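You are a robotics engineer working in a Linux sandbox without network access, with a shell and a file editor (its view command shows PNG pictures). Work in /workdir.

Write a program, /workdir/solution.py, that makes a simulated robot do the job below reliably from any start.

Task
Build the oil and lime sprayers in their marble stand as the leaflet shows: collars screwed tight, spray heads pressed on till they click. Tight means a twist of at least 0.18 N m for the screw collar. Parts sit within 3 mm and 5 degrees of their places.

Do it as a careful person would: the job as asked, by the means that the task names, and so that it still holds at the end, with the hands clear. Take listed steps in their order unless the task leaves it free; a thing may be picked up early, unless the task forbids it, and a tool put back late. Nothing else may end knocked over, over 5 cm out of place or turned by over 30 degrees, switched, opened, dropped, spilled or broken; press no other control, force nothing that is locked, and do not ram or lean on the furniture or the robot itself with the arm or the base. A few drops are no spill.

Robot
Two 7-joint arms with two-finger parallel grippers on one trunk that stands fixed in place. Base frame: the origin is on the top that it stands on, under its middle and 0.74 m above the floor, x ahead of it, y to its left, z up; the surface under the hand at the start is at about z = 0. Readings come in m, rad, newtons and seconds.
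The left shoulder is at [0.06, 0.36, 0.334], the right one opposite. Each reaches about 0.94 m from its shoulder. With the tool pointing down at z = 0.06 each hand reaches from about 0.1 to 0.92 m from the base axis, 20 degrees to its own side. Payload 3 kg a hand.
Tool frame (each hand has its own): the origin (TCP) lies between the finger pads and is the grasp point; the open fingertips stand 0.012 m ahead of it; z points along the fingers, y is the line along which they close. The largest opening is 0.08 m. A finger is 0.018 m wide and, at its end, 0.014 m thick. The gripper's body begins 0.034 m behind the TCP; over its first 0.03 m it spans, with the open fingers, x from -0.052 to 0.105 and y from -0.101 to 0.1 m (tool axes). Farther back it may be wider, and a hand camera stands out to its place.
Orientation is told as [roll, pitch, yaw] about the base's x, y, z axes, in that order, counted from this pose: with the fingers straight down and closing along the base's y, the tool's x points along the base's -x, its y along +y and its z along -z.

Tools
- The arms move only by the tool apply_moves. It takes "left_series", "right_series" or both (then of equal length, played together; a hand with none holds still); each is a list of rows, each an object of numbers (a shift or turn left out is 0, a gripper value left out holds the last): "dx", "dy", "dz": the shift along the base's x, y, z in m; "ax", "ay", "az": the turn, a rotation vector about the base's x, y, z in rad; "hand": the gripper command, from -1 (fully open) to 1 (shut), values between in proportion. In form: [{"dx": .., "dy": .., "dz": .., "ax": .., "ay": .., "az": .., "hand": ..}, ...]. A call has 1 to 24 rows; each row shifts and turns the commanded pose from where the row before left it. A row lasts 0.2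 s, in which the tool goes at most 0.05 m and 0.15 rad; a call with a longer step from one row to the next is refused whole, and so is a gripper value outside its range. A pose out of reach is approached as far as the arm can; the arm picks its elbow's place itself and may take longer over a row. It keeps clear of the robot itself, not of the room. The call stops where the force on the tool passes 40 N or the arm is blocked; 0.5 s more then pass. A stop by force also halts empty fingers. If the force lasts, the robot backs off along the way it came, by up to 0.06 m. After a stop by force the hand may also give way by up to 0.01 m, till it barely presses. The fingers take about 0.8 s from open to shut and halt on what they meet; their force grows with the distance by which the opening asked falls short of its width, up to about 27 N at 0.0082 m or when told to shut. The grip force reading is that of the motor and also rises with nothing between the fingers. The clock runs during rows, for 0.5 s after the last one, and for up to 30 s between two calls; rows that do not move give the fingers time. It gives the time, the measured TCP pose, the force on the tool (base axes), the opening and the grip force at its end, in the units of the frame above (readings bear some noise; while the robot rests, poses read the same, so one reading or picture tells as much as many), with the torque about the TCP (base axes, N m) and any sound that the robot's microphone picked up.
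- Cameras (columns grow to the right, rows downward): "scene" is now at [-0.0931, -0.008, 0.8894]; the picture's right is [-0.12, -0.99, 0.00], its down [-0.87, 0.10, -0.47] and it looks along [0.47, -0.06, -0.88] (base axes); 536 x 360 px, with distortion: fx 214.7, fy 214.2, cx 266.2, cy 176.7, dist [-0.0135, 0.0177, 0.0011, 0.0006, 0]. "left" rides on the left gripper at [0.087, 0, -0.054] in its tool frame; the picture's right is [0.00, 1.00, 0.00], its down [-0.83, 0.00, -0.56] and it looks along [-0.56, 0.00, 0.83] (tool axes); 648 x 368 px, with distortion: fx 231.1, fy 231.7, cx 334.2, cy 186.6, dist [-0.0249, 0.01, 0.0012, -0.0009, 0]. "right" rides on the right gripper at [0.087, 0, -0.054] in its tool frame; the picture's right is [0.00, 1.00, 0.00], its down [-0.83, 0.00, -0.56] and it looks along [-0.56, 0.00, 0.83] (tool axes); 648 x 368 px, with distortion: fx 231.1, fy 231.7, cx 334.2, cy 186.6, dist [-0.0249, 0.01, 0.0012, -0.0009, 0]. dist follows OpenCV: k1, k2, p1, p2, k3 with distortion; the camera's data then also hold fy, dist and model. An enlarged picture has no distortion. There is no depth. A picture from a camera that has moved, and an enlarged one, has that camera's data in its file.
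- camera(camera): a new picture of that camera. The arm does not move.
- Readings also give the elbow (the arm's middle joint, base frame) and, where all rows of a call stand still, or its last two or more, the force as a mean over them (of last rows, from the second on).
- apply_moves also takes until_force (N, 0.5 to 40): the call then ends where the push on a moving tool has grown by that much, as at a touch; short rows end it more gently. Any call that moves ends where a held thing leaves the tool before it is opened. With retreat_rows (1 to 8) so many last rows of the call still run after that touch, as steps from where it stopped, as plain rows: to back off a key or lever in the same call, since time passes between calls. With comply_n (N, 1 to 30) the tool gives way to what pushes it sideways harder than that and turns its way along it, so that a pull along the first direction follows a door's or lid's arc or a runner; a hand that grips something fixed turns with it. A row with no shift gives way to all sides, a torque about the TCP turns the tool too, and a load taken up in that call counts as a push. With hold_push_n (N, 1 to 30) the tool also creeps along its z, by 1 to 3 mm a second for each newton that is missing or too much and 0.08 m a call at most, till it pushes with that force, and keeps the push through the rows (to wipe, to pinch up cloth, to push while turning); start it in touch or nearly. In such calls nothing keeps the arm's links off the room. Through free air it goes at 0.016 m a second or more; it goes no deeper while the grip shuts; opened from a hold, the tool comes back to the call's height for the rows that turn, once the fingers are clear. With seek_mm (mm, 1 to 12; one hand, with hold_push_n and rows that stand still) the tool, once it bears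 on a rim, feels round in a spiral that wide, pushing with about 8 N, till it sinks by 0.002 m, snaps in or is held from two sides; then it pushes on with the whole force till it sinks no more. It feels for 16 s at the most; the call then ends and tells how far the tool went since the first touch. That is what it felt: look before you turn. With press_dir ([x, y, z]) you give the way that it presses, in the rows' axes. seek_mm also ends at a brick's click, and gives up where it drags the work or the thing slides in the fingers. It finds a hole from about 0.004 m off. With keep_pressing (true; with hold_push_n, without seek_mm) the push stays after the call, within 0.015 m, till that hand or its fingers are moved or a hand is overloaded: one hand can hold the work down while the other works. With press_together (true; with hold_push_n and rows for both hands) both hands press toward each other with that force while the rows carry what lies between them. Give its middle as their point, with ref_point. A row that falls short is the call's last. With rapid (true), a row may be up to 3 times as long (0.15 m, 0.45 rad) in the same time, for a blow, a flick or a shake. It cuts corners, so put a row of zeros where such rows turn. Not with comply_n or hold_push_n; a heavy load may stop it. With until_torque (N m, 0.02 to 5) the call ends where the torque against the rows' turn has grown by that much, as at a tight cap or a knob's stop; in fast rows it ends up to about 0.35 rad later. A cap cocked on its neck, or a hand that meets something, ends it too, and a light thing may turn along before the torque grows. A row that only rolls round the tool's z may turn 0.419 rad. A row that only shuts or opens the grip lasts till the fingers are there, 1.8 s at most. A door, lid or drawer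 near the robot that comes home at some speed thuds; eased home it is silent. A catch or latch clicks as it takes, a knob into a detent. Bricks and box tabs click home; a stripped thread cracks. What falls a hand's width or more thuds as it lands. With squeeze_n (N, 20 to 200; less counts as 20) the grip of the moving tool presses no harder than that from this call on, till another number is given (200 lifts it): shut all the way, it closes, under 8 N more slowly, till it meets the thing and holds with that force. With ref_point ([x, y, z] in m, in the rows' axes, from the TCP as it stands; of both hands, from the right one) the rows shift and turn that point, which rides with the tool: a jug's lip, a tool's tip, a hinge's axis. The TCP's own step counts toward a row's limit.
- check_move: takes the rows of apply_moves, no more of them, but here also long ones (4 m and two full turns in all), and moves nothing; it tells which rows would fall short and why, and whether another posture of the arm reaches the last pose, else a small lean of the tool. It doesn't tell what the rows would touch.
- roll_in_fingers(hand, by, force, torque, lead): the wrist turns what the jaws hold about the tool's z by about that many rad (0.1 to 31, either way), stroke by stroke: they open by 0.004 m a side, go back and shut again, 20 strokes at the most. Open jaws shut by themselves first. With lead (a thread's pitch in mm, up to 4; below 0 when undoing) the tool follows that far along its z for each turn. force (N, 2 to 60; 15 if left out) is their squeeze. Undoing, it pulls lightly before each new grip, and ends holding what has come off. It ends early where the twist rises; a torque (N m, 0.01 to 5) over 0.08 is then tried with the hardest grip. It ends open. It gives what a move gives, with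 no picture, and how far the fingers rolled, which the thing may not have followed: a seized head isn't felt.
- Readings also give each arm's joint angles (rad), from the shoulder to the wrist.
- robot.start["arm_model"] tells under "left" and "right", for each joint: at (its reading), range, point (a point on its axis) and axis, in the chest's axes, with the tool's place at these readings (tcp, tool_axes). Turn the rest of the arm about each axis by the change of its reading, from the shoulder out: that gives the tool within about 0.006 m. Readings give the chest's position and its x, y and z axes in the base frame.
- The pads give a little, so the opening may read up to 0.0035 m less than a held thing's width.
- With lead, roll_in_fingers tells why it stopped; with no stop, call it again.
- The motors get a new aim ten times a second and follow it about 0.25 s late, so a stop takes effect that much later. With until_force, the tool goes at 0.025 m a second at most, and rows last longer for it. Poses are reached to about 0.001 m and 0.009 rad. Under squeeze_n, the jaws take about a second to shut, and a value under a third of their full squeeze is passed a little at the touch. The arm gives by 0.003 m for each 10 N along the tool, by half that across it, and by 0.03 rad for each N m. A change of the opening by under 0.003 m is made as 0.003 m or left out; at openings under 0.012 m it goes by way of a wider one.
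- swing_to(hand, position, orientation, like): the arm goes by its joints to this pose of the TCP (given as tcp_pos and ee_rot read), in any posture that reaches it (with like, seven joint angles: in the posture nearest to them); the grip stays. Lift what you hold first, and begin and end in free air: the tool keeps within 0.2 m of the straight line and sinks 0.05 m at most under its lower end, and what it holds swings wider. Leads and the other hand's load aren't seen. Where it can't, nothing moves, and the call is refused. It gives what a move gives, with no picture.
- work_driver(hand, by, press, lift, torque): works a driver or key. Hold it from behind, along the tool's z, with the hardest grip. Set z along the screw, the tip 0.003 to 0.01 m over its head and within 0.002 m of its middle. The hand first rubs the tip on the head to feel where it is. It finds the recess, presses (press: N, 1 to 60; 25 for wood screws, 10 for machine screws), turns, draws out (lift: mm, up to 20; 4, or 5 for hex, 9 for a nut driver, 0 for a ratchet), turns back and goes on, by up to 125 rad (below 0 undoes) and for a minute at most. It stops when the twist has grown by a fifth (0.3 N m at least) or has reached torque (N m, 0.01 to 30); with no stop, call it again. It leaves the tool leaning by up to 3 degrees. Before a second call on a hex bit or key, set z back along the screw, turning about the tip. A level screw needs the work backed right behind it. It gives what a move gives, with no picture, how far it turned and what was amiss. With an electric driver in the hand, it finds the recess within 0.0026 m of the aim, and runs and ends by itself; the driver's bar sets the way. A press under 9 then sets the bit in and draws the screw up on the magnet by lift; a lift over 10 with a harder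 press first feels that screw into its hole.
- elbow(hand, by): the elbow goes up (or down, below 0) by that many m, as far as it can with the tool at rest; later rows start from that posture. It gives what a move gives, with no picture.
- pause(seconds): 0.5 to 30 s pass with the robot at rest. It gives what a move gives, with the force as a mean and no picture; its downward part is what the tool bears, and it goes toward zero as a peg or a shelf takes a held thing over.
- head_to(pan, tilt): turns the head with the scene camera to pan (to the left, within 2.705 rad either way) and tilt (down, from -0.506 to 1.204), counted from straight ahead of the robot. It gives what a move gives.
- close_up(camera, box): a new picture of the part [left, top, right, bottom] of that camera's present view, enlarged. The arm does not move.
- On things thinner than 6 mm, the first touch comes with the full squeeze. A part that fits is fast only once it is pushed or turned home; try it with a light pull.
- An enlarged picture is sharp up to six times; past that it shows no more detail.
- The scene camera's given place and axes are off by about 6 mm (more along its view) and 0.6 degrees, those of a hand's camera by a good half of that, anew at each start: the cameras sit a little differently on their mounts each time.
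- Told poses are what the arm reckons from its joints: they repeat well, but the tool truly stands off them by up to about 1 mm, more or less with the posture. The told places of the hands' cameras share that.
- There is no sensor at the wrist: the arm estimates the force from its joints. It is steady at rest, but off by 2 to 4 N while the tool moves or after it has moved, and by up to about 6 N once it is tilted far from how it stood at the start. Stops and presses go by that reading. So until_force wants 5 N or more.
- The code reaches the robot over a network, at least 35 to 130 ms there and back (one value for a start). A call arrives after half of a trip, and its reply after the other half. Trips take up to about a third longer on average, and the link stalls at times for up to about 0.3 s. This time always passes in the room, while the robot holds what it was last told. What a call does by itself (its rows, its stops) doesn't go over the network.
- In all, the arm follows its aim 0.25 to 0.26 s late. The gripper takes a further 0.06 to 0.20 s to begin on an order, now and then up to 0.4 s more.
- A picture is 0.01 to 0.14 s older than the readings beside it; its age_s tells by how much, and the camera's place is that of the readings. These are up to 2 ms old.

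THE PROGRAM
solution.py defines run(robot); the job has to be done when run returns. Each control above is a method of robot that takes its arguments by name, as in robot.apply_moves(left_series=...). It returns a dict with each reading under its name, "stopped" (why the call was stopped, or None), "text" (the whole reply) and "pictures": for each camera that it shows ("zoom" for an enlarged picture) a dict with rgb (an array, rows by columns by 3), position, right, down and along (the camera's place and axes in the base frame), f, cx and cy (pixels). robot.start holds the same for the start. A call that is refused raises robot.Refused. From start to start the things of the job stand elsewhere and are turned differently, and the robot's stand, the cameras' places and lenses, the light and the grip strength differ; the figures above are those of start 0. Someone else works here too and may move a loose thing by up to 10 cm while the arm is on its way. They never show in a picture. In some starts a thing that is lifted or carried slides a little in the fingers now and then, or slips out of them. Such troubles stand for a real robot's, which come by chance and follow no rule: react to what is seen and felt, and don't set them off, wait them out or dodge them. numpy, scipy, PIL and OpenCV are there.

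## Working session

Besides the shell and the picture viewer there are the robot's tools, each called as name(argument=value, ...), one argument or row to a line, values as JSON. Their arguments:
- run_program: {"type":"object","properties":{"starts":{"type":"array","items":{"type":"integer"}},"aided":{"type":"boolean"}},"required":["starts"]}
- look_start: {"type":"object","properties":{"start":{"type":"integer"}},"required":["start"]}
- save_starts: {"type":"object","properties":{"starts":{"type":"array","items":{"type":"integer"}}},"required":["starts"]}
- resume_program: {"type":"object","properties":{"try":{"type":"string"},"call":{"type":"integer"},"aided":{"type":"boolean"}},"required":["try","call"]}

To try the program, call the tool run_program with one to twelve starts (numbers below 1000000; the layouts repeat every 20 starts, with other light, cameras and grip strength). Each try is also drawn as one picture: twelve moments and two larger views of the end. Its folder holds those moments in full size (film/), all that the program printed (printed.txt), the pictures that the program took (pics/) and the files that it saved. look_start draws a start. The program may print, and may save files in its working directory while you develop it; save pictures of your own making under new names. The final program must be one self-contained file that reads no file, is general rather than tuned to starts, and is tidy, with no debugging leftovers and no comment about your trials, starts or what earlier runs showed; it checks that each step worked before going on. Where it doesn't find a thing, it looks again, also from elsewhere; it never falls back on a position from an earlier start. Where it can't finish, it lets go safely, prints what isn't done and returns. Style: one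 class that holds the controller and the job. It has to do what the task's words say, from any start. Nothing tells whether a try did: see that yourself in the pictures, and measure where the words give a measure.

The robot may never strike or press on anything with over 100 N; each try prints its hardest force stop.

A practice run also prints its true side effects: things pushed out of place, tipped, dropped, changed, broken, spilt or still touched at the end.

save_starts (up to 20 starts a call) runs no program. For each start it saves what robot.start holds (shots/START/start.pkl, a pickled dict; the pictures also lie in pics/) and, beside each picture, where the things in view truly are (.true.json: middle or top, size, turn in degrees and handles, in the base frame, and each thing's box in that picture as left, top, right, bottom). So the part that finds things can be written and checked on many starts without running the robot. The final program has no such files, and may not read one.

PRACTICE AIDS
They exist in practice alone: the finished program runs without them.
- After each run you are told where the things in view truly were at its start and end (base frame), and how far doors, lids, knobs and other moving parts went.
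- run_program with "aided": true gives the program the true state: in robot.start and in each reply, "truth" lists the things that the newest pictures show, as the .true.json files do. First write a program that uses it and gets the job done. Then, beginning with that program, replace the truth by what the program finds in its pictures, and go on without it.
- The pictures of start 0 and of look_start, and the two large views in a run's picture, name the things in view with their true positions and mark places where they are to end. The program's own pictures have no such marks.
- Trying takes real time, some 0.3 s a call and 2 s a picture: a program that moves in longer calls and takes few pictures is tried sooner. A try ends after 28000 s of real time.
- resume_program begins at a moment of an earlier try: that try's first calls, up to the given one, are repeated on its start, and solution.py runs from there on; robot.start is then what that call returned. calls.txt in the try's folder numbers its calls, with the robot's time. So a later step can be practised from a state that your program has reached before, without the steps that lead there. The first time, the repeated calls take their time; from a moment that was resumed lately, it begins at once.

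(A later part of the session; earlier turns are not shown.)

```bash
cd /workdir && sed -n 262,312p job.py; cat mot.py; cat build.py
```

```text
                cost += 0.5 * abs(wrap(offset - np.pi / 2)) + (abs(np.sin(offset)) < 0.6)
            elif kind == 'pump':
                cost += 0.5 * abs(np.cos(take - self.heading(self.holder)))
            for put, put_room, put_cost in [rate(goal, wanted + offset)] if kind == 'head' else quarters:
                if kind != 'head':
                    put_cost += 0.3 * (1 + np.cos(put - wanted) * np.sign(SPRAYERS[part['colour']][1]))
                if min(room, put_room) > 0.001:
                    effort = 0.1 * abs(put - take) + 0.05 * abs(take - self.yaw(hand))
                    options.append((cost + put_cost + effort, take, put))
        return [(take, put) for _, take, put in sorted(options)]

    def hands_for(self, *points):
        """The hands that may reach all the points, the handier one first."""
        spans = {hand: np.array([self.from_shoulder(hand, point)[0] for point in points]) for hand in SIDES}
        strain = lambda hand: (3 * np.maximum(0, 0.335 - spans[hand]).sum() + np.maximum(0, spans[hand] - 0.7).sum()
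                               + 0.01 * (hand != self.working))
        return [hand for hand in sorted(SIDES, key=strain) if 0.26 < spans[hand].min() and spans[hand].max() < 0.86]

    def make_ready(self, hand):
        """Give this hand the work area, with its arm in a posture that leaves it free to turn."""
        self.use(hand)
        if self.elbow_out(hand) > 1.0:
            self.park(hand)

    def choose_grip(self, part):
        """A grip in reach, if any: the hand, its yaw and lean, its height on the part, and its later yaw to the stand."""
        spec = PARTS[part['kind']]
        for lean, higher in WAYS if part['kind'] in ('collar', 'head') else WAYS[:1]:
            height = spec['grip'] + higher
            source, goal = part['p'] + [0, 0, height], self.pocket(part) + [0, 0, spec['home'] + height]
            for hand in self.hands_for(source, goal):
                reaches = functools.cache(lambda at_goal, yaw: self.reaches(hand, goal if at_goal else source, yaw, lean))
                for number, (take, put) in enumerate(self.grips(hand, part, source, goal, lean)):
                    if number == 0:
                        self.make_ready(hand)
                    if reaches(False, take) and reaches(True, put):
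                        return dict(hand=hand, yaw=take, lean=lean, height=height, twist=put - self.heading(self.stand))
        return None

    def plan(self, part):
        """Choose a grip; if there is none, try with both arms parked, and then after making room."""
        grip = self.choose_grip(part)
        while not grip:
            self.use(None)
            grip = self.choose_grip(part)
            if not grip and not self.make_room(part):
                raise RuntimeError(f"no hand can get at the {part['kind']}")
        return grip

    def rim_grips(self, tray, shift):
        """Places and yaws to pinch a tray's rim with, that have room before and after a shift; the best first."""
from vis import *
#>>CONST
SIDES = {'left': 1, 'right': -1}
PLAIN_POSTURE = [-0.19, -0.4, 0.0, 2.0, 0.0, 1.54, -0.19]
ROW_KEYS = ('dx', 'dy', 'dz', 'ax', 'ay', 'az')

# The gripper's body, camera and wrist as round posts, in mm from the TCP: x, y, radius, foot, top.
HAND = ([(0, y, 24, 34, 60) for y in range(-80, 81, 20)] + [(0, y, 33, 60, 100) for y in range(-72, 73, 24)]
        + [(30, 0, 24, 42, 100), (-90, -8, 18, 47, 90), (-90, 8, 18, 47, 90), (-55, 0, 15, 70, 100),
           (0, 0, 50, 100, 125), (0, 0, 85, 125, 200)])
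#>>CLASS
class Motion(Vision):
    # ---------------------------------------------------------------- moving

    def act(self, control, **arguments):
        """Give the robot an order, keep its readings and let a held part ride with the hand."""
        reply = getattr(self.robot, control)(**arguments)
        self.now.update(reply)
        if self.held:
            hand, part = self.working, self.held['part']
            part.update(p=self.tcp(hand) + self.attitude(hand) @ self.held['p'], R=self.attitude(hand) @ self.held['R'])
            part['clicked'] |= 'heard: snap' in reply['text']
        return reply

    def tcp(self, hand):
        return np.array(self.now[hand + '_tcp_pos'])

    def attitude(self, hand):
        """The hand's axes: those of the base when it points down with its camera towards the robot."""
        return Rotation.from_euler('xyz', self.now[hand + '_ee_rot']).as_matrix()

    def opening(self, hand):
        return self.now[hand + '_gripper_width']

    @staticmethod
    def from_shoulder(hand, point):
        """Level distance and bearing of a point from the arm's shoulder."""
        ray = complex(point[0] - 0.06, point[1] - 0.36 * SIDES[hand])
        return abs(ray), np.angle(ray)

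    def yaw(self, hand):
        """The hand's yaw, counted on through whole turns as the wrist is wound."""
        rough = self.from_shoulder(hand, self.tcp(hand))[1] + SIDES[hand] * self.now[hand + '_joint angles'][6]
        return rough + wrap(self.now[hand + '_ee_rot'][2] - rough)

    def winding(self, hand, point, yaw):
        """That yaw counted so that the wrist stays in range, and how far the wrist is from mid range."""
        middle = self.from_shoulder(hand, point)[1] - SIDES[hand] * np.pi / 4
        return middle + wrap(yaw - middle), abs(wrap(yaw - middle))

    @staticmethod
    def row(*values):
        return dict(zip(ROW_KEYS, map(float, values)))

    def play(self, hand, rows, **options):
        """Run any number of rows; the reply is that of the last call made."""
        for first in range(0, len(rows), 24):
            reply = self.act('apply_moves', **{hand + '_series': rows[first:first + 24]}, **options)
            if reply['stopped']:
                break
        return reply

    def move(self, hand, point, yaw=None, width=None, step=0.04):
        """Go straight to a point and yaw, leaning as is set; tells whether the hand got there."""
        start, first_yaw = self.tcp(hand), self.yaw(hand)
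        shift, spin = np.asarray(point) - start, 0.0 if yaw is None else yaw - first_yaw
        first_lean = Rotation.from_matrix(turn(-first_yaw) @ self.attitude(hand)).as_rotvec()
        tip = [0, self.lean, 0] - first_lean
        count = int(np.ceil(max(np.linalg.norm(shift) / step, (abs(spin) + np.linalg.norm(tip)) / 0.135, 1)))
        pace = np.ones(count) if count <= 2 else np.r_[0.3, 0.7, np.ones(count - 2), 0.7, 0.3]
        done = np.r_[0, np.cumsum(pace) / pace.sum()]
        poses = [Rotation.from_rotvec([0, 0, first_yaw + spin * t]) * Rotation.from_rotvec(first_lean + tip * t)
                 for t in done]
        rows = [self.row(*shift * (done[k + 1] - done[k]), *(poses[k + 1] * poses[k].inv()).as_rotvec())
                for k in range(len(pace))]
        if width is not None:
            rows[0]['hand'] = 1 - width / 0.04
        reply = self.play(hand, rows + [{}])
        return (not reply['stopped'] and np.linalg.norm(self.tcp(hand) - point) < 0.004
                and abs(self.yaw(hand) - first_yaw - spin) < 0.05)

    def settle(self, hand, point, yaw):
        """Go to a pose and trim away what the arm misses it by."""
        for _ in range(4):
            arrived = self.move(hand, point, yaw, step=0.02)
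            miss = np.linalg.norm((self.tcp(hand) - point)[:2])
            if not arrived or (miss < 0.0004 and abs(self.yaw(hand) - yaw) < 0.01):
                break
        return arrived

    def rise(self, hand, height, step=0.04):
        point = self.tcp(hand)
        return point[2] >= height - 0.003 or self.move(hand, [*point[:2], height], step=step)

    def lower(self, hand, drop, force):
        """Go slowly down by that much, or till the hand meets that force."""
        count = max(1, int(np.ceil(drop / 0.0025)))
        return self.play(hand, [self.row(0, 0, -drop / count)] * count, until_force=force)

    def jaws(self, hand, width):
        self.play(hand, [{'hand': 1 - width / 0.04}])

    def elbow_out(self, hand):
        """How far turning the hand has wrung the upper arm from its plain posture."""
        return abs(self.now[hand + '_joint angles'][2])

    def park(self, hand):
        """Take the hand up and aside, and give the arm its plain posture."""
        side = SIDES[hand]
        place = [0.48, 0.44 * side, 0.52]
        self.rise(hand, 0.34 if self.tcp(hand)[0] > 0.42 else 0.25)
        if not self.move(hand, place, 0.0) or self.elbow_out(hand) > 0.1:
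            with contextlib.suppress(self.robot.Refused):
                self.act('swing_to', hand=hand, position=place, orientation=[0, self.lean, 0], like=PLAIN_POSTURE)

    def use(self, hand):
        """Give the work area to this hand, or with None to neither."""
        if self.working not in (None, hand):
            self.lean = 0.0
            self.park(self.working)
        self.working = hand

    def reaches(self, hand, point, yaw, lean=0.0):
        """Whether the arm can go over a point and come down to it."""
        above = np.r_[point[:2], max(0.22, point[2])]
        rows = [self.row(*(above - self.tcp(hand)), 0, 0, yaw - self.yaw(hand)),
                self.row(0, 0, 0, *turn(yaw)[:, 1] * (lean - self.now[hand + '_ee_rot'][1])),
                self.row(*(point - above))]
        return 'fall short' not in self.robot.check_move(**{hand + '_series': rows})['text']

    def clearance(self, point, axes, opening, things):
        """The level gap that a hand with these axes keeps from the things on its way down to a point."""
        fingers = [(x, side * (opening / 2 / MM + out), *post) for side in (-1, 1)
                   for x, out, *post in ((-3, 7.5, 7.5, -12, 12), (3, 7.5, 7.5, -12, 12), (0, 16, 13, 12, 34))]
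        discs = np.array([(x, y, z, radius) for x, y, radius, foot, top in HAND + fingers
                          for z in range(foot, top + 1, 12)]) * MM
        places = point + discs[:, :3] @ axes.T
        lowest = places[:, 2] - discs[:, 3] * np.linalg.norm(axes[2, :2]) - 0.001
        if lowest.min() < 0.004:
            return -1.0
        return self.gap(np.c_[places[:, :2], discs[:, 3], lowest, np.ones(len(discs))], things)

    def hand_shape(self, hand):
        """The fingers as a thing that hides others."""
        inner = self.opening(hand) / 2 / MM
        solids = [(0, side * (inner + out), 11, half, 1, foot, top)
                  for side in (-1, 1) for out, half, foot, top in ((7, 9, -13.5, 8), (16, 14, 8, 45))]
        return dict(kind='hand', p=self.tcp(hand), R=self.attitude(hand), faces=self.faces(solids))

    def look(self, camera, point, radius):
        """An enlarged picture of what lies within that radius of a point."""
        first = self.robot.start['pictures'][camera]
        place, axes = np.array(first['position']), np.c_[first['right'], first['down'], first['along']]
        if camera in SIDES:
            spin = self.attitude(camera) @ Rotation.from_euler('xyz', self.robot.start[camera + '_ee_rot']).as_matrix().T
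            place, axes = self.tcp(camera) + spin @ (place - self.robot.start[camera + '_tcp_pos']), spin @ axes
        local = (np.asarray(point) - place) @ axes
        full = np.array(first['rgb'].shape[1::-1]) / 2
        half = full * np.clip(first['f'] * radius / max(local[2], 0.01) / full[1], 1 / 6, 1)
        middle = np.clip([first['cx'], first['cy']] + first['f'] * local[:2] / max(local[2], 0.01), half, 2 * full - half)
        box = [int(round(v)) for v in (*(middle - half), *(middle + half))]
        picture = self.act('close_up', camera=camera, box=box)['pictures']['zoom']
        return self.make_view(camera, picture, [self.hand_shape(camera)] if camera in SIDES else [])
"""python3 build.py job.py [dev.py] -> solution.py (one class; dev file appended as is)"""
import re,sys
vis=open('vis.py').read(); head,body=vis.split('class Vision:\n')
body=body[body.index('    # ------'):]
consts='';bodies=[]
for f in ('mot.py',sys.argv[1]):
    s=open(f).read(); consts+=s.split('#>>CONST\n')[1].split('#>>CLASS\n')[0]
    bodies.append(s.split('#>>CLASS\n')[1].split(':\n',1)[1])
job=open(sys.argv[1]).read(); doc=job[:job.index('from mot')]
init,rest=bodies[1].split('    # ------',1) ; rest='    # ------'+rest
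i=head.index('\n\ndef turn')
out=doc+head[:i]+'\n'+consts+head[i:]+'class Sprayers:\n'+init+body+'\n'+bodies[0]+'\n'+rest
if len(sys.argv)>2: out+='\n\n'+open(sys.argv[2]).read()
open('solution.py','w').write(out); compile(out,'solution.py','exec'); print(len(out.split('\n')),'lines')
```

```bash
cd /workdir && cat vis.py; cat dev.py
```

```text
import contextlib
import functools
from operator import itemgetter

import cv2
import numpy as np
from scipy.optimize import least_squares
from scipy.spatial.transform import Rotation

MM = 0.001
AROUND = ((1, 0), (0, 1), (-1, 0), (0, -1))
ROOM_TONE = np.array([1.13, 1.0, 0.81])  # each camera's colours are balanced to give the room this mean colour

# Shapes in mm, in each thing's own frame (origin under its middle, z up, front towards -y).
# solids: upright prisms (x, y, half length, half width, corner radius, foot, top, visible edges:
#         t = top rim, f = foot rim, s = sides); rims: level outlines (x, y, half length, half
#         width, corner radius, height); labels: (middle, half side, half side, colour);
# walls: the prisms to keep clear of, where they are not the solids; grain: the size of its details.
SHAPES = {
    'stand': dict(
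        solids=[(0, 0, 78, 40, 0.3, 0, 30, 'tfs')],
        labels=[((x, -32.9, 30), (20, 0, 0), (0, 5.2, 0), c) for x, c in ((-37, 'yellow'), (37, 'green'))],
        grain=3, period=360),
    'bottle': dict(
        solids=[(0, 0, 22, 22, 7, 1, 78, 'fs'), (0, 0, 17, 17, 9, 78, 86, ''), (0, 0, 12.2, 12.2, 12.2, 86, 104, 't')],
        rims=[(0, 0, 7.4, 7.4, 7.4, 104)],
        labels=[((22.3 * x, 22.3 * y, 46), (14 * y, 14 * x, 0), (0, 0, 9.8), 'own') for x, y in AROUND],
        grain=2.5, period=90),
    'pump': dict(
        solids=[(0, 0, 2.85, 2.85, 2.85, 112, 121.3, 'ts'), (0, 0, 6.6, 6.6, 6.6, 96, 111, 'ts'),
                (0, 0, 12.4, 12.4, 12.4, 93.8, 96, 'tf'), (0, 0, 6.75, 6.75, 6.75, 70, 93.8, 's'),
                (0, 0, 2.25, 2.25, 2.25, 0, 64, 's')],
        grain=1.2, period=0),
    'collar': dict(
        solids=[(0, 0, 16.6, 16.6, 16.6, 0.4, 15, 'tfs')],
        rims=[(0, 0, 7.1, 7.1, 7.1, 16.1)],
        grain=2, period=0),
    'head': dict(
        solids=[(0, 0, 9.5, 9.5, 9.5, -0.2, 16, 'fs'), (0, 0, 8.1, 8.1, 8.1, 16, 18, 't')],
        spots=[((0, 0, 18), 'own')] + [((9.6 * np.cos(a), 9.6 * np.sin(a), 9), 'own') for a in np.arange(8) * np.pi / 4],
        grain=2, period=0),
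    'holder': dict(
        solids=[(0, 0, 73.5, 16, 0.5, 100, 102.3, 't'), (0, 0, 73.5, 30.5, 0.5, 0, 2, 't'),
                (-71, 0, 1, 15, 0.5, 2, 100, 's'), (71, 0, 1, 15, 0.5, 2, 100, 's')],
        grain=3, period=180),
    'tray': dict(
        solids=[(0, 0, 90, 100, 15, 0, 4, '')],
        rims=[(0, 0, 90, 100, 15, 13)],
        spots=[((84 * x + 60 * k * y, 94 * y + 60 * k * x, 10), 'grey') for x, y in AROUND for k in (-1, 1)],
        walls=[(86 * x, 96 * y, 4 + 86 * abs(y), 4 + 96 * abs(x), 4, 0, 13) for x, y in AROUND],
        grain=4, period=180),
    'leaflet': dict(
        solids=[(0, 7.65 * k, 209, 96.5 - 7.65 * k, 1, 0, 26.5 * k, '') for k in range(1, 11)],
        labels=[((0, -20, 133), (210, 0, 0), (0, 76.5, 132), None)],
        walls=[(0, 7.65 * k, 210, 96.5 - 7.65 * k, 1, 0, 26.5 * k + 26.5) for k in range(10)],
        grain=7, period=360),
    'arm base': dict(
        solids=[(0, 0, 75, 75, 75, 0, 330, 't')],
        grain=7, period=0),
}


def turn(angle, lean=0.0):
    """Rotation about the vertical, of something that may lean about its y."""
    return Rotation.from_euler('yz', [lean, angle]).as_matrix()


def wrap(angle, period=2 * np.pi):
    return (angle + period / 2) % period - period / 2


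class Vision:
    def __init__(self):
        self.shapes = {kind: self.build_shape(spec) for kind, spec in SHAPES.items()}
        self.mounts = {camera: np.zeros(6) for camera in ('left', 'right', 'scene')}

    # ---------------------------------------------------------------- shapes

    @staticmethod
    def loop(x, y, a, b, r, z):
        """Corners of a closed, level, rounded rectangle."""
        angle = (np.arange(4)[:, None] + np.linspace(0, 1, 17)) * np.pi / 2
        centre = np.array([[1, 1], [-1, 1], [-1, -1], [1, -1]])[:, None] * [a - r, b - r] + [x, y]
        flat = (centre + r * np.stack([np.cos(angle), np.sin(angle)], -1)).reshape(-1, 2)
        return np.c_[flat, np.full(len(flat), z)] * MM

    @staticmethod
    def trace(corners, spacing):
        """Evenly spaced points and tangents along a closed line."""
        closed = np.vstack([corners, corners[:1]])
        run = np.r_[0, np.cumsum(np.linalg.norm(np.diff(closed, axis=0), axis=1) + 1e-12)]
        count = int(max(16, run[-1] / spacing))
        where = (np.arange(count) + 0.5) * run[-1] / count
        at = lambda s: np.stack([np.interp(s, run, closed[:, k]) for k in range(3)], 1)
        tangent = at(where + 1e-4) - at(where - 1e-4)
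        return at(where), tangent / np.linalg.norm(tangent, axis=1, keepdims=True)

    @staticmethod
    def faces(solids):
        """The prisms as half spaces: normals and, for each prism, offsets."""
        angle = np.arange(16) * np.pi / 8
        c, s = np.cos(angle), np.sin(angle)
        normals = np.vstack([np.c_[c, s, 0 * c], [[0, 0, 1], [0, 0, -1]]])
        offsets = [np.r_[x * c + y * s + (a - r) * abs(c) + (b - r) * abs(s) + 0.98 * r, top, -foot]
                   for x, y, a, b, r, foot, top, *_ in solids]
        return normals, np.array(offsets) * MM

    def build_shape(self, spec):
        spacing = 0.7 * spec['grain'] * MM
        lines = [self.trace(self.loop(*rim), spacing) for rim in spec.get('rims', [])]
        sides = []
        for *ring, foot, top, edges in spec['solids']:
            lines += [self.trace(self.loop(*ring, z), spacing) for z, e in ((top, 't'), (foot, 'f')) if e in edges]
            if 's' in edges:
                sides.append((self.loop(*ring, 0), np.arange(foot * MM + spacing / 2, top * MM, spacing)))
        spots = [(np.array(p) * MM, colour) for p, colour in spec.get('spots', [])]
        for middle, u, v, colour in spec.get('labels', []):
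            frame = np.array([[1, 1], [-1, 1], [-1, -1], [1, -1]]) @ np.array([u, v])
            lines.append(self.trace((middle + frame) * MM, spacing / 1.5))
            spots += [((middle + k * np.array(u)) * MM, colour) for k in (-0.8, 0.8) if colour]
        points = np.vstack([p for p, _ in lines])
        return dict(points=points, tangents=np.vstack([t for _, t in lines]), sides=sides, spots=spots,
                    walls=np.array([wall[:7] for wall in spec.get('walls', spec['solids'])]) * MM,
                    faces=self.faces(spec['solids']), grain=spec['grain'] * MM,
                    period=np.radians(spec['period']), radius=np.linalg.norm(points[:, :2], axis=1).max())

    @staticmethod
    def thing(kind, position, yaw=0.0, colour=None):
        return dict(kind=kind, colour=colour, p=np.array(position, float), R=turn(yaw), match=0.0, on=None,
                    clicked=False, refuted=[])

    @staticmethod
    def heading(thing):
        return np.arctan2(thing['R'][1, 0], thing['R'][0, 0])

    def hidden(self, points, eye, things):
        """Which of the points the things hide from the eye."""
        covered = np.zeros(len(points), bool)
        for thing in things:
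            normals, offsets = thing.get('faces') or self.shapes[thing['kind']]['faces']
            start = (points - thing['p']) @ thing['R'] @ normals.T
            rate = (eye - thing['p']) @ thing['R'] @ normals.T - start
            rate[np.abs(rate) < 1e-12] = 1e-12
            t = (offsets[:, None] - 0.2 * MM - start) / rate
            enter = np.where(rate < 0, t, 0).max(2)
            leave = np.where(rate > 0, t, 1).min(2)
            covered |= (enter < leave).any(0)
        return covered

    def gap(self, posts, things):
        """The least level gap between the things and upright round posts (x, y, radius, foot, top)."""
        least = 1.0
        for thing in things:
            walls = self.shapes[thing['kind']]['walls']
            local = ((posts[:, :2] - thing['p'][:2]) @ turn(self.heading(thing))[:2, :2])[:, None]
            out = np.abs(local - walls[:, :2]) - walls[:, 2:4] + walls[:, 4:5]
            gaps = np.linalg.norm(np.maximum(out, 0), axis=2) + np.minimum(out.max(2), 0) - walls[:, 4] - posts[:, 2:3]
            level = (posts[:, 3:4] < thing['p'][2] + walls[:, 6]) & (posts[:, 4:5] > thing['p'][2] + walls[:, 5])
            least = min(least, gaps[level].min(initial=1.0))
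        return least

    def has_room(self, thing, others):
        """Whether the thing can stand there without lying inside another."""
        posts = []
        for x, y, a, b, _, foot, top, _ in SHAPES[thing['kind']]['solids']:
            for end in (-1, 1):
                middle = thing['p'] + thing['R'] @ [x + end * max(0, a - b), y, (foot + top) / 2] * MM
                posts.append([*middle[:2], min(a, b) * MM, middle[2], middle[2]])
        return self.gap(np.array(posts), others) > -0.008

    # ---------------------------------------------------------------- pictures

    @staticmethod
    def balance(picture):
        """The gains that take the colour cast out of a camera, from a picture of the room."""
        mean = picture['rgb'].mean((0, 1))
        return ROOM_TONE * mean[1] / mean

    def make_view(self, camera, picture, blockers=()):
        rgb = (picture['rgb'] * self.gains[camera]).astype(np.float32)
        smooth = cv2.GaussianBlur(rgb, (0, 0), 0.9)
        level = cv2.GaussianBlur(rgb.mean(2), (0, 0), 4)[..., None] + 25
        r, g, b = cv2.split(smooth)
        return dict(camera=camera, rgb=rgb, blockers=list(blockers), fields={},
                    position=np.array(picture['position']), f=picture['f'],
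                    axes=np.c_[picture['right'], picture['down'], picture['along']],
                    centre=np.array([picture['cx'], picture['cy']]), size=np.array(rgb.shape[1::-1]),
                    gx=cv2.Sobel(smooth, -1, 1, 0, scale=1 / 8) / level,
                    gy=cv2.Sobel(smooth, -1, 0, 1, scale=1 / 8) / level,
                    yellow=np.minimum(((g - b) / (r + 10) - 0.29) / 0.13, ((g - b) / np.maximum(r - b, 1) - 0.5) / 0.08) * (r > g),
                    grey=(0.4 - (r - b) / (r + 25)) / 0.12,
                    green=((g - np.maximum(r, b)) / (g + 10) - 0.12) / 0.12)

    def eye(self, view, mount=None):
        """Place and axes of a view's camera, corrected for how it sits on its mount."""
        mount = self.mounts[view['camera']] if mount is None else mount
        return (view['position'] + view['axes'] @ mount[:3],
                view['axes'] @ Rotation.from_rotvec(mount[3:]).as_matrix())

    def project(self, view, points, mount=None):
        place, axes = self.eye(view, mount)
        local = (points - place) @ axes
        return view['centre'] + view['f'] * local[..., :2] / np.maximum(local[..., 2:], 0.01)

    @staticmethod
    def inside(view, pixels, margin=3):
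        return ((pixels > margin) & (pixels < view['size'] - 1 - margin)).all(-1)

    @staticmethod
    def pick(image, pixels):
        """Image values at an (n, m, 2) array of pixels."""
        return cv2.remap(image, pixels.astype(np.float32), None, cv2.INTER_LINEAR)

    def outline(self, view, thing, others=(), thin=1):
        """The thing's edge points that the view can see, their pixels and their normals."""
        shape, eye = self.shapes[thing['kind']], self.eye(view)[0]
        own_eye = (eye - thing['p']) @ thing['R']
        points, tangents = [shape['points']], [shape['tangents']]
        for ring, heights in shape['sides']:
            rays = (ring[:, :2] - own_eye[:2]) @ [1, 1j]
            angles = np.angle(rays / rays.mean())
            if np.ptp(angles) < 2.5:
                for k in (angles.argmin(), angles.argmax()):
                    points.append(ring[k] + heights[:, None] * [0, 0, 1])
                    tangents.append(np.tile([0.0, 0.0, 1.0], (len(heights), 1)))
        points, tangents = (np.vstack(x)[::thin] @ thing['R'].T for x in (points, tangents))
        points = points + thing['p']
        seen = ~self.hidden(points, eye, [thing, *others])
        points, tangents = points[seen], tangents[seen]
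        pixels = self.project(view, points)
        along = self.project(view, points + tangents * 1e-4) - pixels
        return points, pixels, along[:, ::-1] * [1, -1] / (np.linalg.norm(along, axis=1, keepdims=True) + 1e-12)

    def scale(self, view, point):
        """Pixels to a metre at that point."""
        place, axes = self.eye(view)
        return view['f'] / max((point - place) @ axes[:, 2], 0.03)

    def edge_offsets(self, view, pixels, normals, reach):
        """Signed distance from each pixel to the likeliest edge along its normal, and its clarity."""
        steps = np.arange(-np.ceil(reach) - 1, np.ceil(reach) + 1.1, 0.5)
        line = pixels[:, None] + steps[:, None] * normals[:, None]
        gx, gy = self.pick(view['gx'], line), self.pick(view['gy'], line)
        nx, ny = normals[:, 0, None, None], normals[:, 1, None, None]
        across = np.linalg.norm(gx * nx + gy * ny, axis=2)
        aside = np.linalg.norm(gx * ny - gy * nx, axis=2)
        left, mid, right = across[:, :-2], across[:, 1:-1], across[:, 2:]
        clarity = np.clip(mid ** 2 - (2 * aside[:, 1:-1]) ** 2, 0, None) / (mid ** 2 + 0.015 ** 2)
        clarity *= (mid >= left) & (mid > right)
        best = (clarity * mid ** 0.5 * np.exp(-(steps[1:-1] / reach) ** 2)).argmax(1)
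        a, b, c, clarity = (x[np.arange(len(best)), best] for x in (left, mid, right, clarity))
        return steps[1:-1][best] + np.clip(0.25 * (a - c) / (a - 2 * b + c - 1e-9), -0.25, 0.25), clarity

    def fit(self, thing, views, spread, others=(), frame=None, mount_spread=None, reaches=(1.2, 0.8, 0.5, 0.3)):
        """Move a thing till its outline lies on the pictures' edges.

        spread tells how far it may be off in x, y, z and about these axes (of frame, if given);
        with mount_spread the camera's mount is fitted as well. The result's match is the share
        of its outline that the pictures confirm.
        """
        shape, camera = self.shapes[thing['kind']], views[0]['camera']
        frame = np.eye(3) if frame is None else frame
        spread = np.r_[spread, np.zeros(6) if mount_spread is None else mount_spread]
        free, mount = spread > 0, self.mounts[camera].copy()
        pivot = thing['p'] + thing['R'] @ shape['points'].mean(0) * [0, 0, 1]

        def unpack(x):
            step = np.zeros(12)
            step[free] = x * spread[free]
            spin = Rotation.from_rotvec(frame @ step[3:6]).as_matrix()
            moved = dict(thing, p=pivot + spin @ (thing['p'] - pivot) + frame @ step[:3], R=spin @ thing['R'])
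            return moved, mount + step[6:]

        def pair_up(moved, reach):
            pairs = []
            for view in views:
                points, pixels, normals = self.outline(view, moved, [*others, *view['blockers']])
                keep = self.inside(view, pixels)
                if keep.any():
                    scale = self.scale(view, pivot)
                    offset, clarity = self.edge_offsets(view, pixels[keep], normals[keep], max(1.5, reach * scale))
                    pairs.append(dict(view=view, own=(points[keep] - moved['p']) @ moved['R'], normal=normals[keep],
                                      goal=pixels[keep] + offset[:, None] * normals[keep], clarity=clarity,
                                      miss=offset, slack=max(0.7, 0.4 * reach * scale)))
            return pairs

        def misses(x, pairs):
            moved, seat = unpack(x)
            rows = []
            for pair in pairs:
                pixels = self.project(pair['view'], pair['own'] @ moved['R'].T + moved['p'],
                                      seat if pair['view']['camera'] == camera else None)
                miss = ((pixels - pair['goal']) * pair['normal']).sum(1) / pair['slack']
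                rows.append(0.5 * np.sign(miss) * np.sqrt(np.log1p(miss ** 2) * pair['clarity']))
            return np.concatenate([*rows, x])

        x = np.zeros(free.sum())
        moved = thing
        for reach in reaches:
            pairs = pair_up(moved, reach * shape['grain'])
            if pairs and free.any():
                x = least_squares(misses, x, args=(pairs,), method='lm', xtol=1e-3, ftol=1e-4, diff_step=None).x
                moved, self.mounts[camera] = unpack(x)
        pairs = pair_up(moved, 0.3 * shape['grain'])
        hits = np.concatenate([[], *(p['clarity'] * np.exp(-0.5 * (p['miss'] / (1.5 * p['slack'])) ** 2) for p in pairs)])
        return dict(moved, match=hits.sum() / max(len(hits), 0.25 * len(shape['points']) * len(views)))

    def field(self, view, blur):
        """Direction and clarity of the edges round each pixel, as a doubled angle."""
        blur = max(0.5, round(blur * 2) / 2)
        if blur not in view['fields']:
            gx, gy = view['gx'], view['gy']
            xx, yy, xy = (cv2.GaussianBlur((a * b).sum(2), (0, 0), blur) for a, b in ((gx, gx), (gy, gy), (gx, gy)))
            view['fields'][blur] = np.dstack([xx - yy, 2 * xy]) / (xx + yy + 0.02 ** 2 / blur)[..., None]
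        return view['fields'][blur]

    def agreement(self, view, field, points, normals, shifts):
        """How well an outline runs along the picture's edges, for each shift of it."""
        doubled = np.c_[normals[:, 0] ** 2 - normals[:, 1] ** 2, 2 * normals[:, 0] * normals[:, 1]]
        return (self.pick(field, self.project(view, points + shifts[:, None])) * doubled).sum((1, 2)) / len(points)

    def refine(self, thing, view, ranges, spread, others, frame=None):
        """Fit a thing after trying every small shift of it within the ranges in x, y and z (of frame, if given)."""
        shape, frame = self.shapes[thing['kind']], np.eye(3) if frame is None else frame
        step = shape['grain'] / 4
        cells = [np.arange(np.ceil(low / step), high / step + 0.5) * step for low, high in ranges]
        shifts = np.stack(np.meshgrid(*cells), -1).reshape(-1, 3)
        points, _, normals = self.outline(view, thing, [*others, *view['blockers']], max(1, len(shape['points']) // 150))
        if not len(points):
            return dict(thing, match=0.0)
        field = self.field(view, step * self.scale(view, thing['p']) / 2)
        scores = np.concatenate([self.agreement(view, field, points, normals, shifts[k:k + 4000] @ frame.T)
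                                 for k in range(0, len(shifts), 4000)])
        scores -= 0.002 * ((shifts / np.maximum(spread[:3], MM / 10)) ** 2).sum(1)
        moved = dict(thing, p=thing['p'] + frame @ shifts[scores.argmax()])
        return self.fit(moved, [view], spread, others, frame, reaches=(0.5, 0.3))

    def tint(self, view, thing, shifts, others):
        """How well the thing's coloured spots show their colour, for each shift of the thing."""
        spots = self.shapes[thing['kind']]['spots']
        if not spots:
            return np.ones(len(shifts))
        eye = self.eye(view)[0]
        points = np.array([p for p, _ in spots]) @ thing['R'].T + thing['p']
        values = [self.pick(view[thing['colour'] if colour == 'own' else colour],
                            self.project(view, point + shifts)[:, None])[:, 0]
                  for point, (_, colour), hid in zip(points, spots, self.hidden(points, eye, [thing, *others])) if not hid]
        if not values:
            return np.ones(len(shifts))
        values = np.sort(np.clip(values, 0, 1), axis=0)
        return values[-2:].mean(0) if thing['kind'] == 'bottle' else values.mean(0)

    def candidates(self, view, guess, span, swing=np.pi, others=(), count=4):
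        """The likeliest places within span (x, y) and swing of a guess, on its level."""
        shape = self.shapes[guess['kind']]
        grain, eye = shape['grain'], self.eye(view)[0]
        swing = min(swing, shape['period'] / 2)
        half = int(np.ceil(swing * shape['radius'] / (1.6 * grain)))
        spins = [turn(a) for a in np.linspace(-swing, swing, 2 * half + 1)]
        blocks = np.ceil(2 * np.asarray(span) / (0.16 * np.linalg.norm(eye - guess['p']))).astype(int)
        size = np.asarray(span) / blocks
        cells = [np.arange(-np.ceil(s / grain), np.ceil(s / grain) + 1) * grain for s in size]
        shifts = np.stack(np.meshgrid(*cells, [0.0]), -1).reshape(-1, 3)
        thin = max(1, len(shape['points']) // 70)
        is_wide = np.max(span) > 0.03
        screens = [] if is_wide else [*others, *view['blockers']]
        found = []
        for index in np.ndindex(*blocks):
            middle = guess['p'] + np.r_[(2 * np.array(index) + 1 - blocks) * size, 0]
            usable = shifts[self.inside(view, self.project(view, middle + shifts + shape['points'].mean(0) * [0, 0, 1]))]
            for twin in (other for other in others if other['kind'] == guess['kind']):
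                usable = usable[np.linalg.norm(middle + usable - twin['p'], axis=1) > shape['radius']]
            if not len(usable):
                continue
            field = self.field(view, 0.5 * grain * self.scale(view, middle))
            for spin in spins:
                trial = dict(guess, p=middle, R=spin @ guess['R'])
                tint = self.tint(view, trial, usable, screens)
                tried, tint = usable[tint > 0.4], tint[tint > 0.4]
                if not len(tried):
                    continue
                points, _, normals = self.outline(view, trial, screens, thin)
                if not len(points):
                    continue
                for stride, keep in ((5, max(20, len(tried) // 12)), (1, 3)):
                    score = self.agreement(view, field, points[::stride], normals[::stride], tried) * tint
                    best = np.argsort(-score)[:keep]
                    tried, tint, score = tried[best], tint[best], score[best]
                found += [dict(trial, p=middle + shift, match=s) for shift, s in zip(tried, score)]
        chosen = []
        for trial in sorted(found, key=lambda t: -t['match']):
            if len(chosen) == count:
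                break
            if any(np.linalg.norm(trial['p'] - t['p']) < 2.5 * grain for t in chosen):
                continue
            points = shape['points'][::thin] @ trial['R'].T + trial['p']
            if not is_wide or (self.has_room(trial, others) and self.hidden(points, eye, others).mean() < 0.8):
                chosen.append(trial)
        return chosen

    def nozzle_turn(self, view, head):
        """By how much the head's pale nozzle stands turned from where it is thought to be, if seen."""
        angles = np.radians(np.arange(-180, 180.0))
        outward = np.c_[np.sin(angles), -np.cos(angles), 0 * angles] @ head['R'].T
        rings = np.array([head['p'] + 0.0098 * outward + head['R'][:, 2] * z * MM for z in (11.5, 12.5, 13.5, 7, 8)])
        eye, pixels = self.eye(view)[0], self.project(view, rings)
        towards = (eye - head['p'])[:2] / np.linalg.norm((eye - head['p'])[:2])
        seen = (outward[:, :2] @ towards > 0.4) & self.inside(view, pixels).all(0)
        blue = np.log(self.pick(view['rgb'], pixels)[..., 2] + 8)
        paler = (blue[:3].mean(0) - blue[3:].mean(0)) * seen
        spot = paler > max(0.35, paler.max() / 2)
        spot &= np.abs(wrap(angles - angles[paler.argmax()])) < 0.5
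        return np.angle(np.exp(1j * angles[spot]).sum()) if spot.sum() >= 10 else None
import pickle, time, traceback
np.set_printoptions(precision=1, suppress=True, linewidth=200)
class Dev(Sprayers):
    def __init__(s, robot):
        s.logf = open('log.txt', 'w'); s.n = 0; s.stack = []; s.truth = []; s.part = None
        Sprayers.__init__(s, robot)
    def log(s, *a):
        print('%6.1f' % s.now['clock'], ' ' * len(s.stack) + ' '.join(map(str, a)), file=s.logf, flush=True)
    def alarm(s, *a):
        s.log('!!', *a); print('%.0f' % s.now['clock'], s.part and s.part['kind'], *a[:1], end='; ')
    def act(s, control, **k):
        r = Sprayers.act(s, control, **k)
        x = [l for l in r['text'].split('\n') if not l.startswith(('left', 'right', 'chest', 'head pan', 'clock', 'stops so'))]
        if control in ('close_up', 'camera'): s.truth = r.get('truth') or []
        elif x: s.log('msg', control, [l[:75] for l in x], 'F', np.array(r[(s.working or 'left') + '_contact_force']))
        return r
    def true(s, t):
        nm = {'bottle': {'yellow': 'oil', 'green': 'lime'}.get(t['colour']), 'head': t['colour']}.get(t['kind'], '')
        c = [u for u in s.truth if u['name'].endswith(t['kind']) and nm in u['name']]
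        if not c: return None
        return min(c, key=lambda u: np.linalg.norm(np.subtract(u['centre'][:2], t['p'][:2])))
    def err(s, t):
        u = s.true(t); base = '%s/%s at %s %.0fdeg m%.2f' % (t['kind'], (t['colour'] or '-')[0], t['p'] * 1e3, np.degrees(s.heading(t)), t['match'])
        if not u: return base
        per = {'head': 360}.get(t['kind'], SHAPES[t['kind']]['period'])
        e = (t['p'] - [*u['centre'][:2], u['foot_top_z'][0]]) * 1e3
        return base + ' ERR %s %s%s' % (e, '%.1f' % wrap(np.degrees(s.heading(t)) - u['yaw'], per) if per else '', ' TILT %s' % u['tilt'] if u['tilt'] else '')
    def look(s, camera, point, radius):
        v = Sprayers.look(s, camera, point, radius); s.n += 1
        pic = s.now['pictures']['zoom']; st = {k: x for k, x in s.now.items() if k not in ('pictures', 'text', 'truth', 'arm_model')}
        name = '%03d_%s_%s' % (s.n, s.stack[-1] if s.stack[-1] != 'close_look' else s.stack[-2] + 'C', s.part['kind'] if s.part else camera)
        W = [dict(t, on=None, target=t is s.part, onidx=next((i for i, u in enumerate(s.world) if u is t['on']), None)) for t in s.world]
        pickle.dump(dict(pic={k: x for k, x in pic.items() if k != 'rgb'}, png=cv2.imencode('.png', pic['rgb'])[1], st=st, truth=s.truth, camera=camera,
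                         world=W, mounts={k: m.copy() for k, m in s.mounts.items()}, blockers=v['blockers']), open('w' + name + '.pkl', 'wb'))
        s.log('look', name); return v
    def update(s, t, found):
        Sprayers.update(s, t, found); s.log('upd', s.err(t))
    def locate(s, t, *a, **k):
        ok = Sprayers.locate(s, t, *a, **k)
        if not ok: s.log('NOT LOCATED', s.err(t), a[1:])
        return ok
    def move(s, hand, point, *a, **k):
        ok = Sprayers.move(s, hand, point, *a, **k)
        if not ok: s.log('SHORT', hand, np.array(point) * 1e3, s.tcp(hand) * 1e3, a, '%.2f' % s.yaw(hand))
        return ok
    def park(s, hand):
        q = s.elbow_out(hand); Sprayers.park(s, hand); s.log('park', hand, '%.2f %.2f' % (q, s.elbow_out(hand)))
    def install(s, part):
        s.part = part; s.log('====', part['kind'], part['colour']); return Sprayers.install(s, part)
def _wrap(name):
    def f(s, *a, **k):
        s.stack.append(name)
        try: r = getattr(Sprayers, name)(s, *a, **k)
        finally: s.stack.pop()
        if name in ('close_look', 'overviews', 'target'): return r
        if name == 'plan': s.log('plan %(hand)s %(yaw).2f lean %(lean).2f h %(height).4f' % r); return r
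        extra = s.err(s.part) if name in ('check_grip', 'read_nozzle', 'inspect') else ''
        if name in ('check_grip', 'grasp') and s.held: extra += ' held %s w %.1f' % (s.held['p'] * 1e3, s.opening(s.working) * 1e3)
        if name in ('insert', 'screw', 'press'): extra = 'foot %s' % (s.part['p'] * 1e3)
        if name == 'calibrate': extra = 'mount %s %s' % (s.mounts[a[0]][:3] * 1e3, np.degrees(s.mounts[a[0]][3:])); s.log(name, r * 1e3, extra); return r
        (s.alarm if r is False or r is np.False_ else s.log)(name, r if name != 'grasp' else '', extra)
        return r
    setattr(Dev, name, f)
for _n in ('survey search calibrate look_round close_look read_nozzle plan grasp check_grip carry target insert screw press inspect make_room draw_tray make_fast ' + globals().get('EXTRA', '')).split(): _wrap(_n)
def run(robot):
    d = Dev(robot)
    try: d.build()
    except Exception as e:
        traceback.print_exc(file=d.logf); d.logf.flush(); print('EXC', repr(e)[:200])
```

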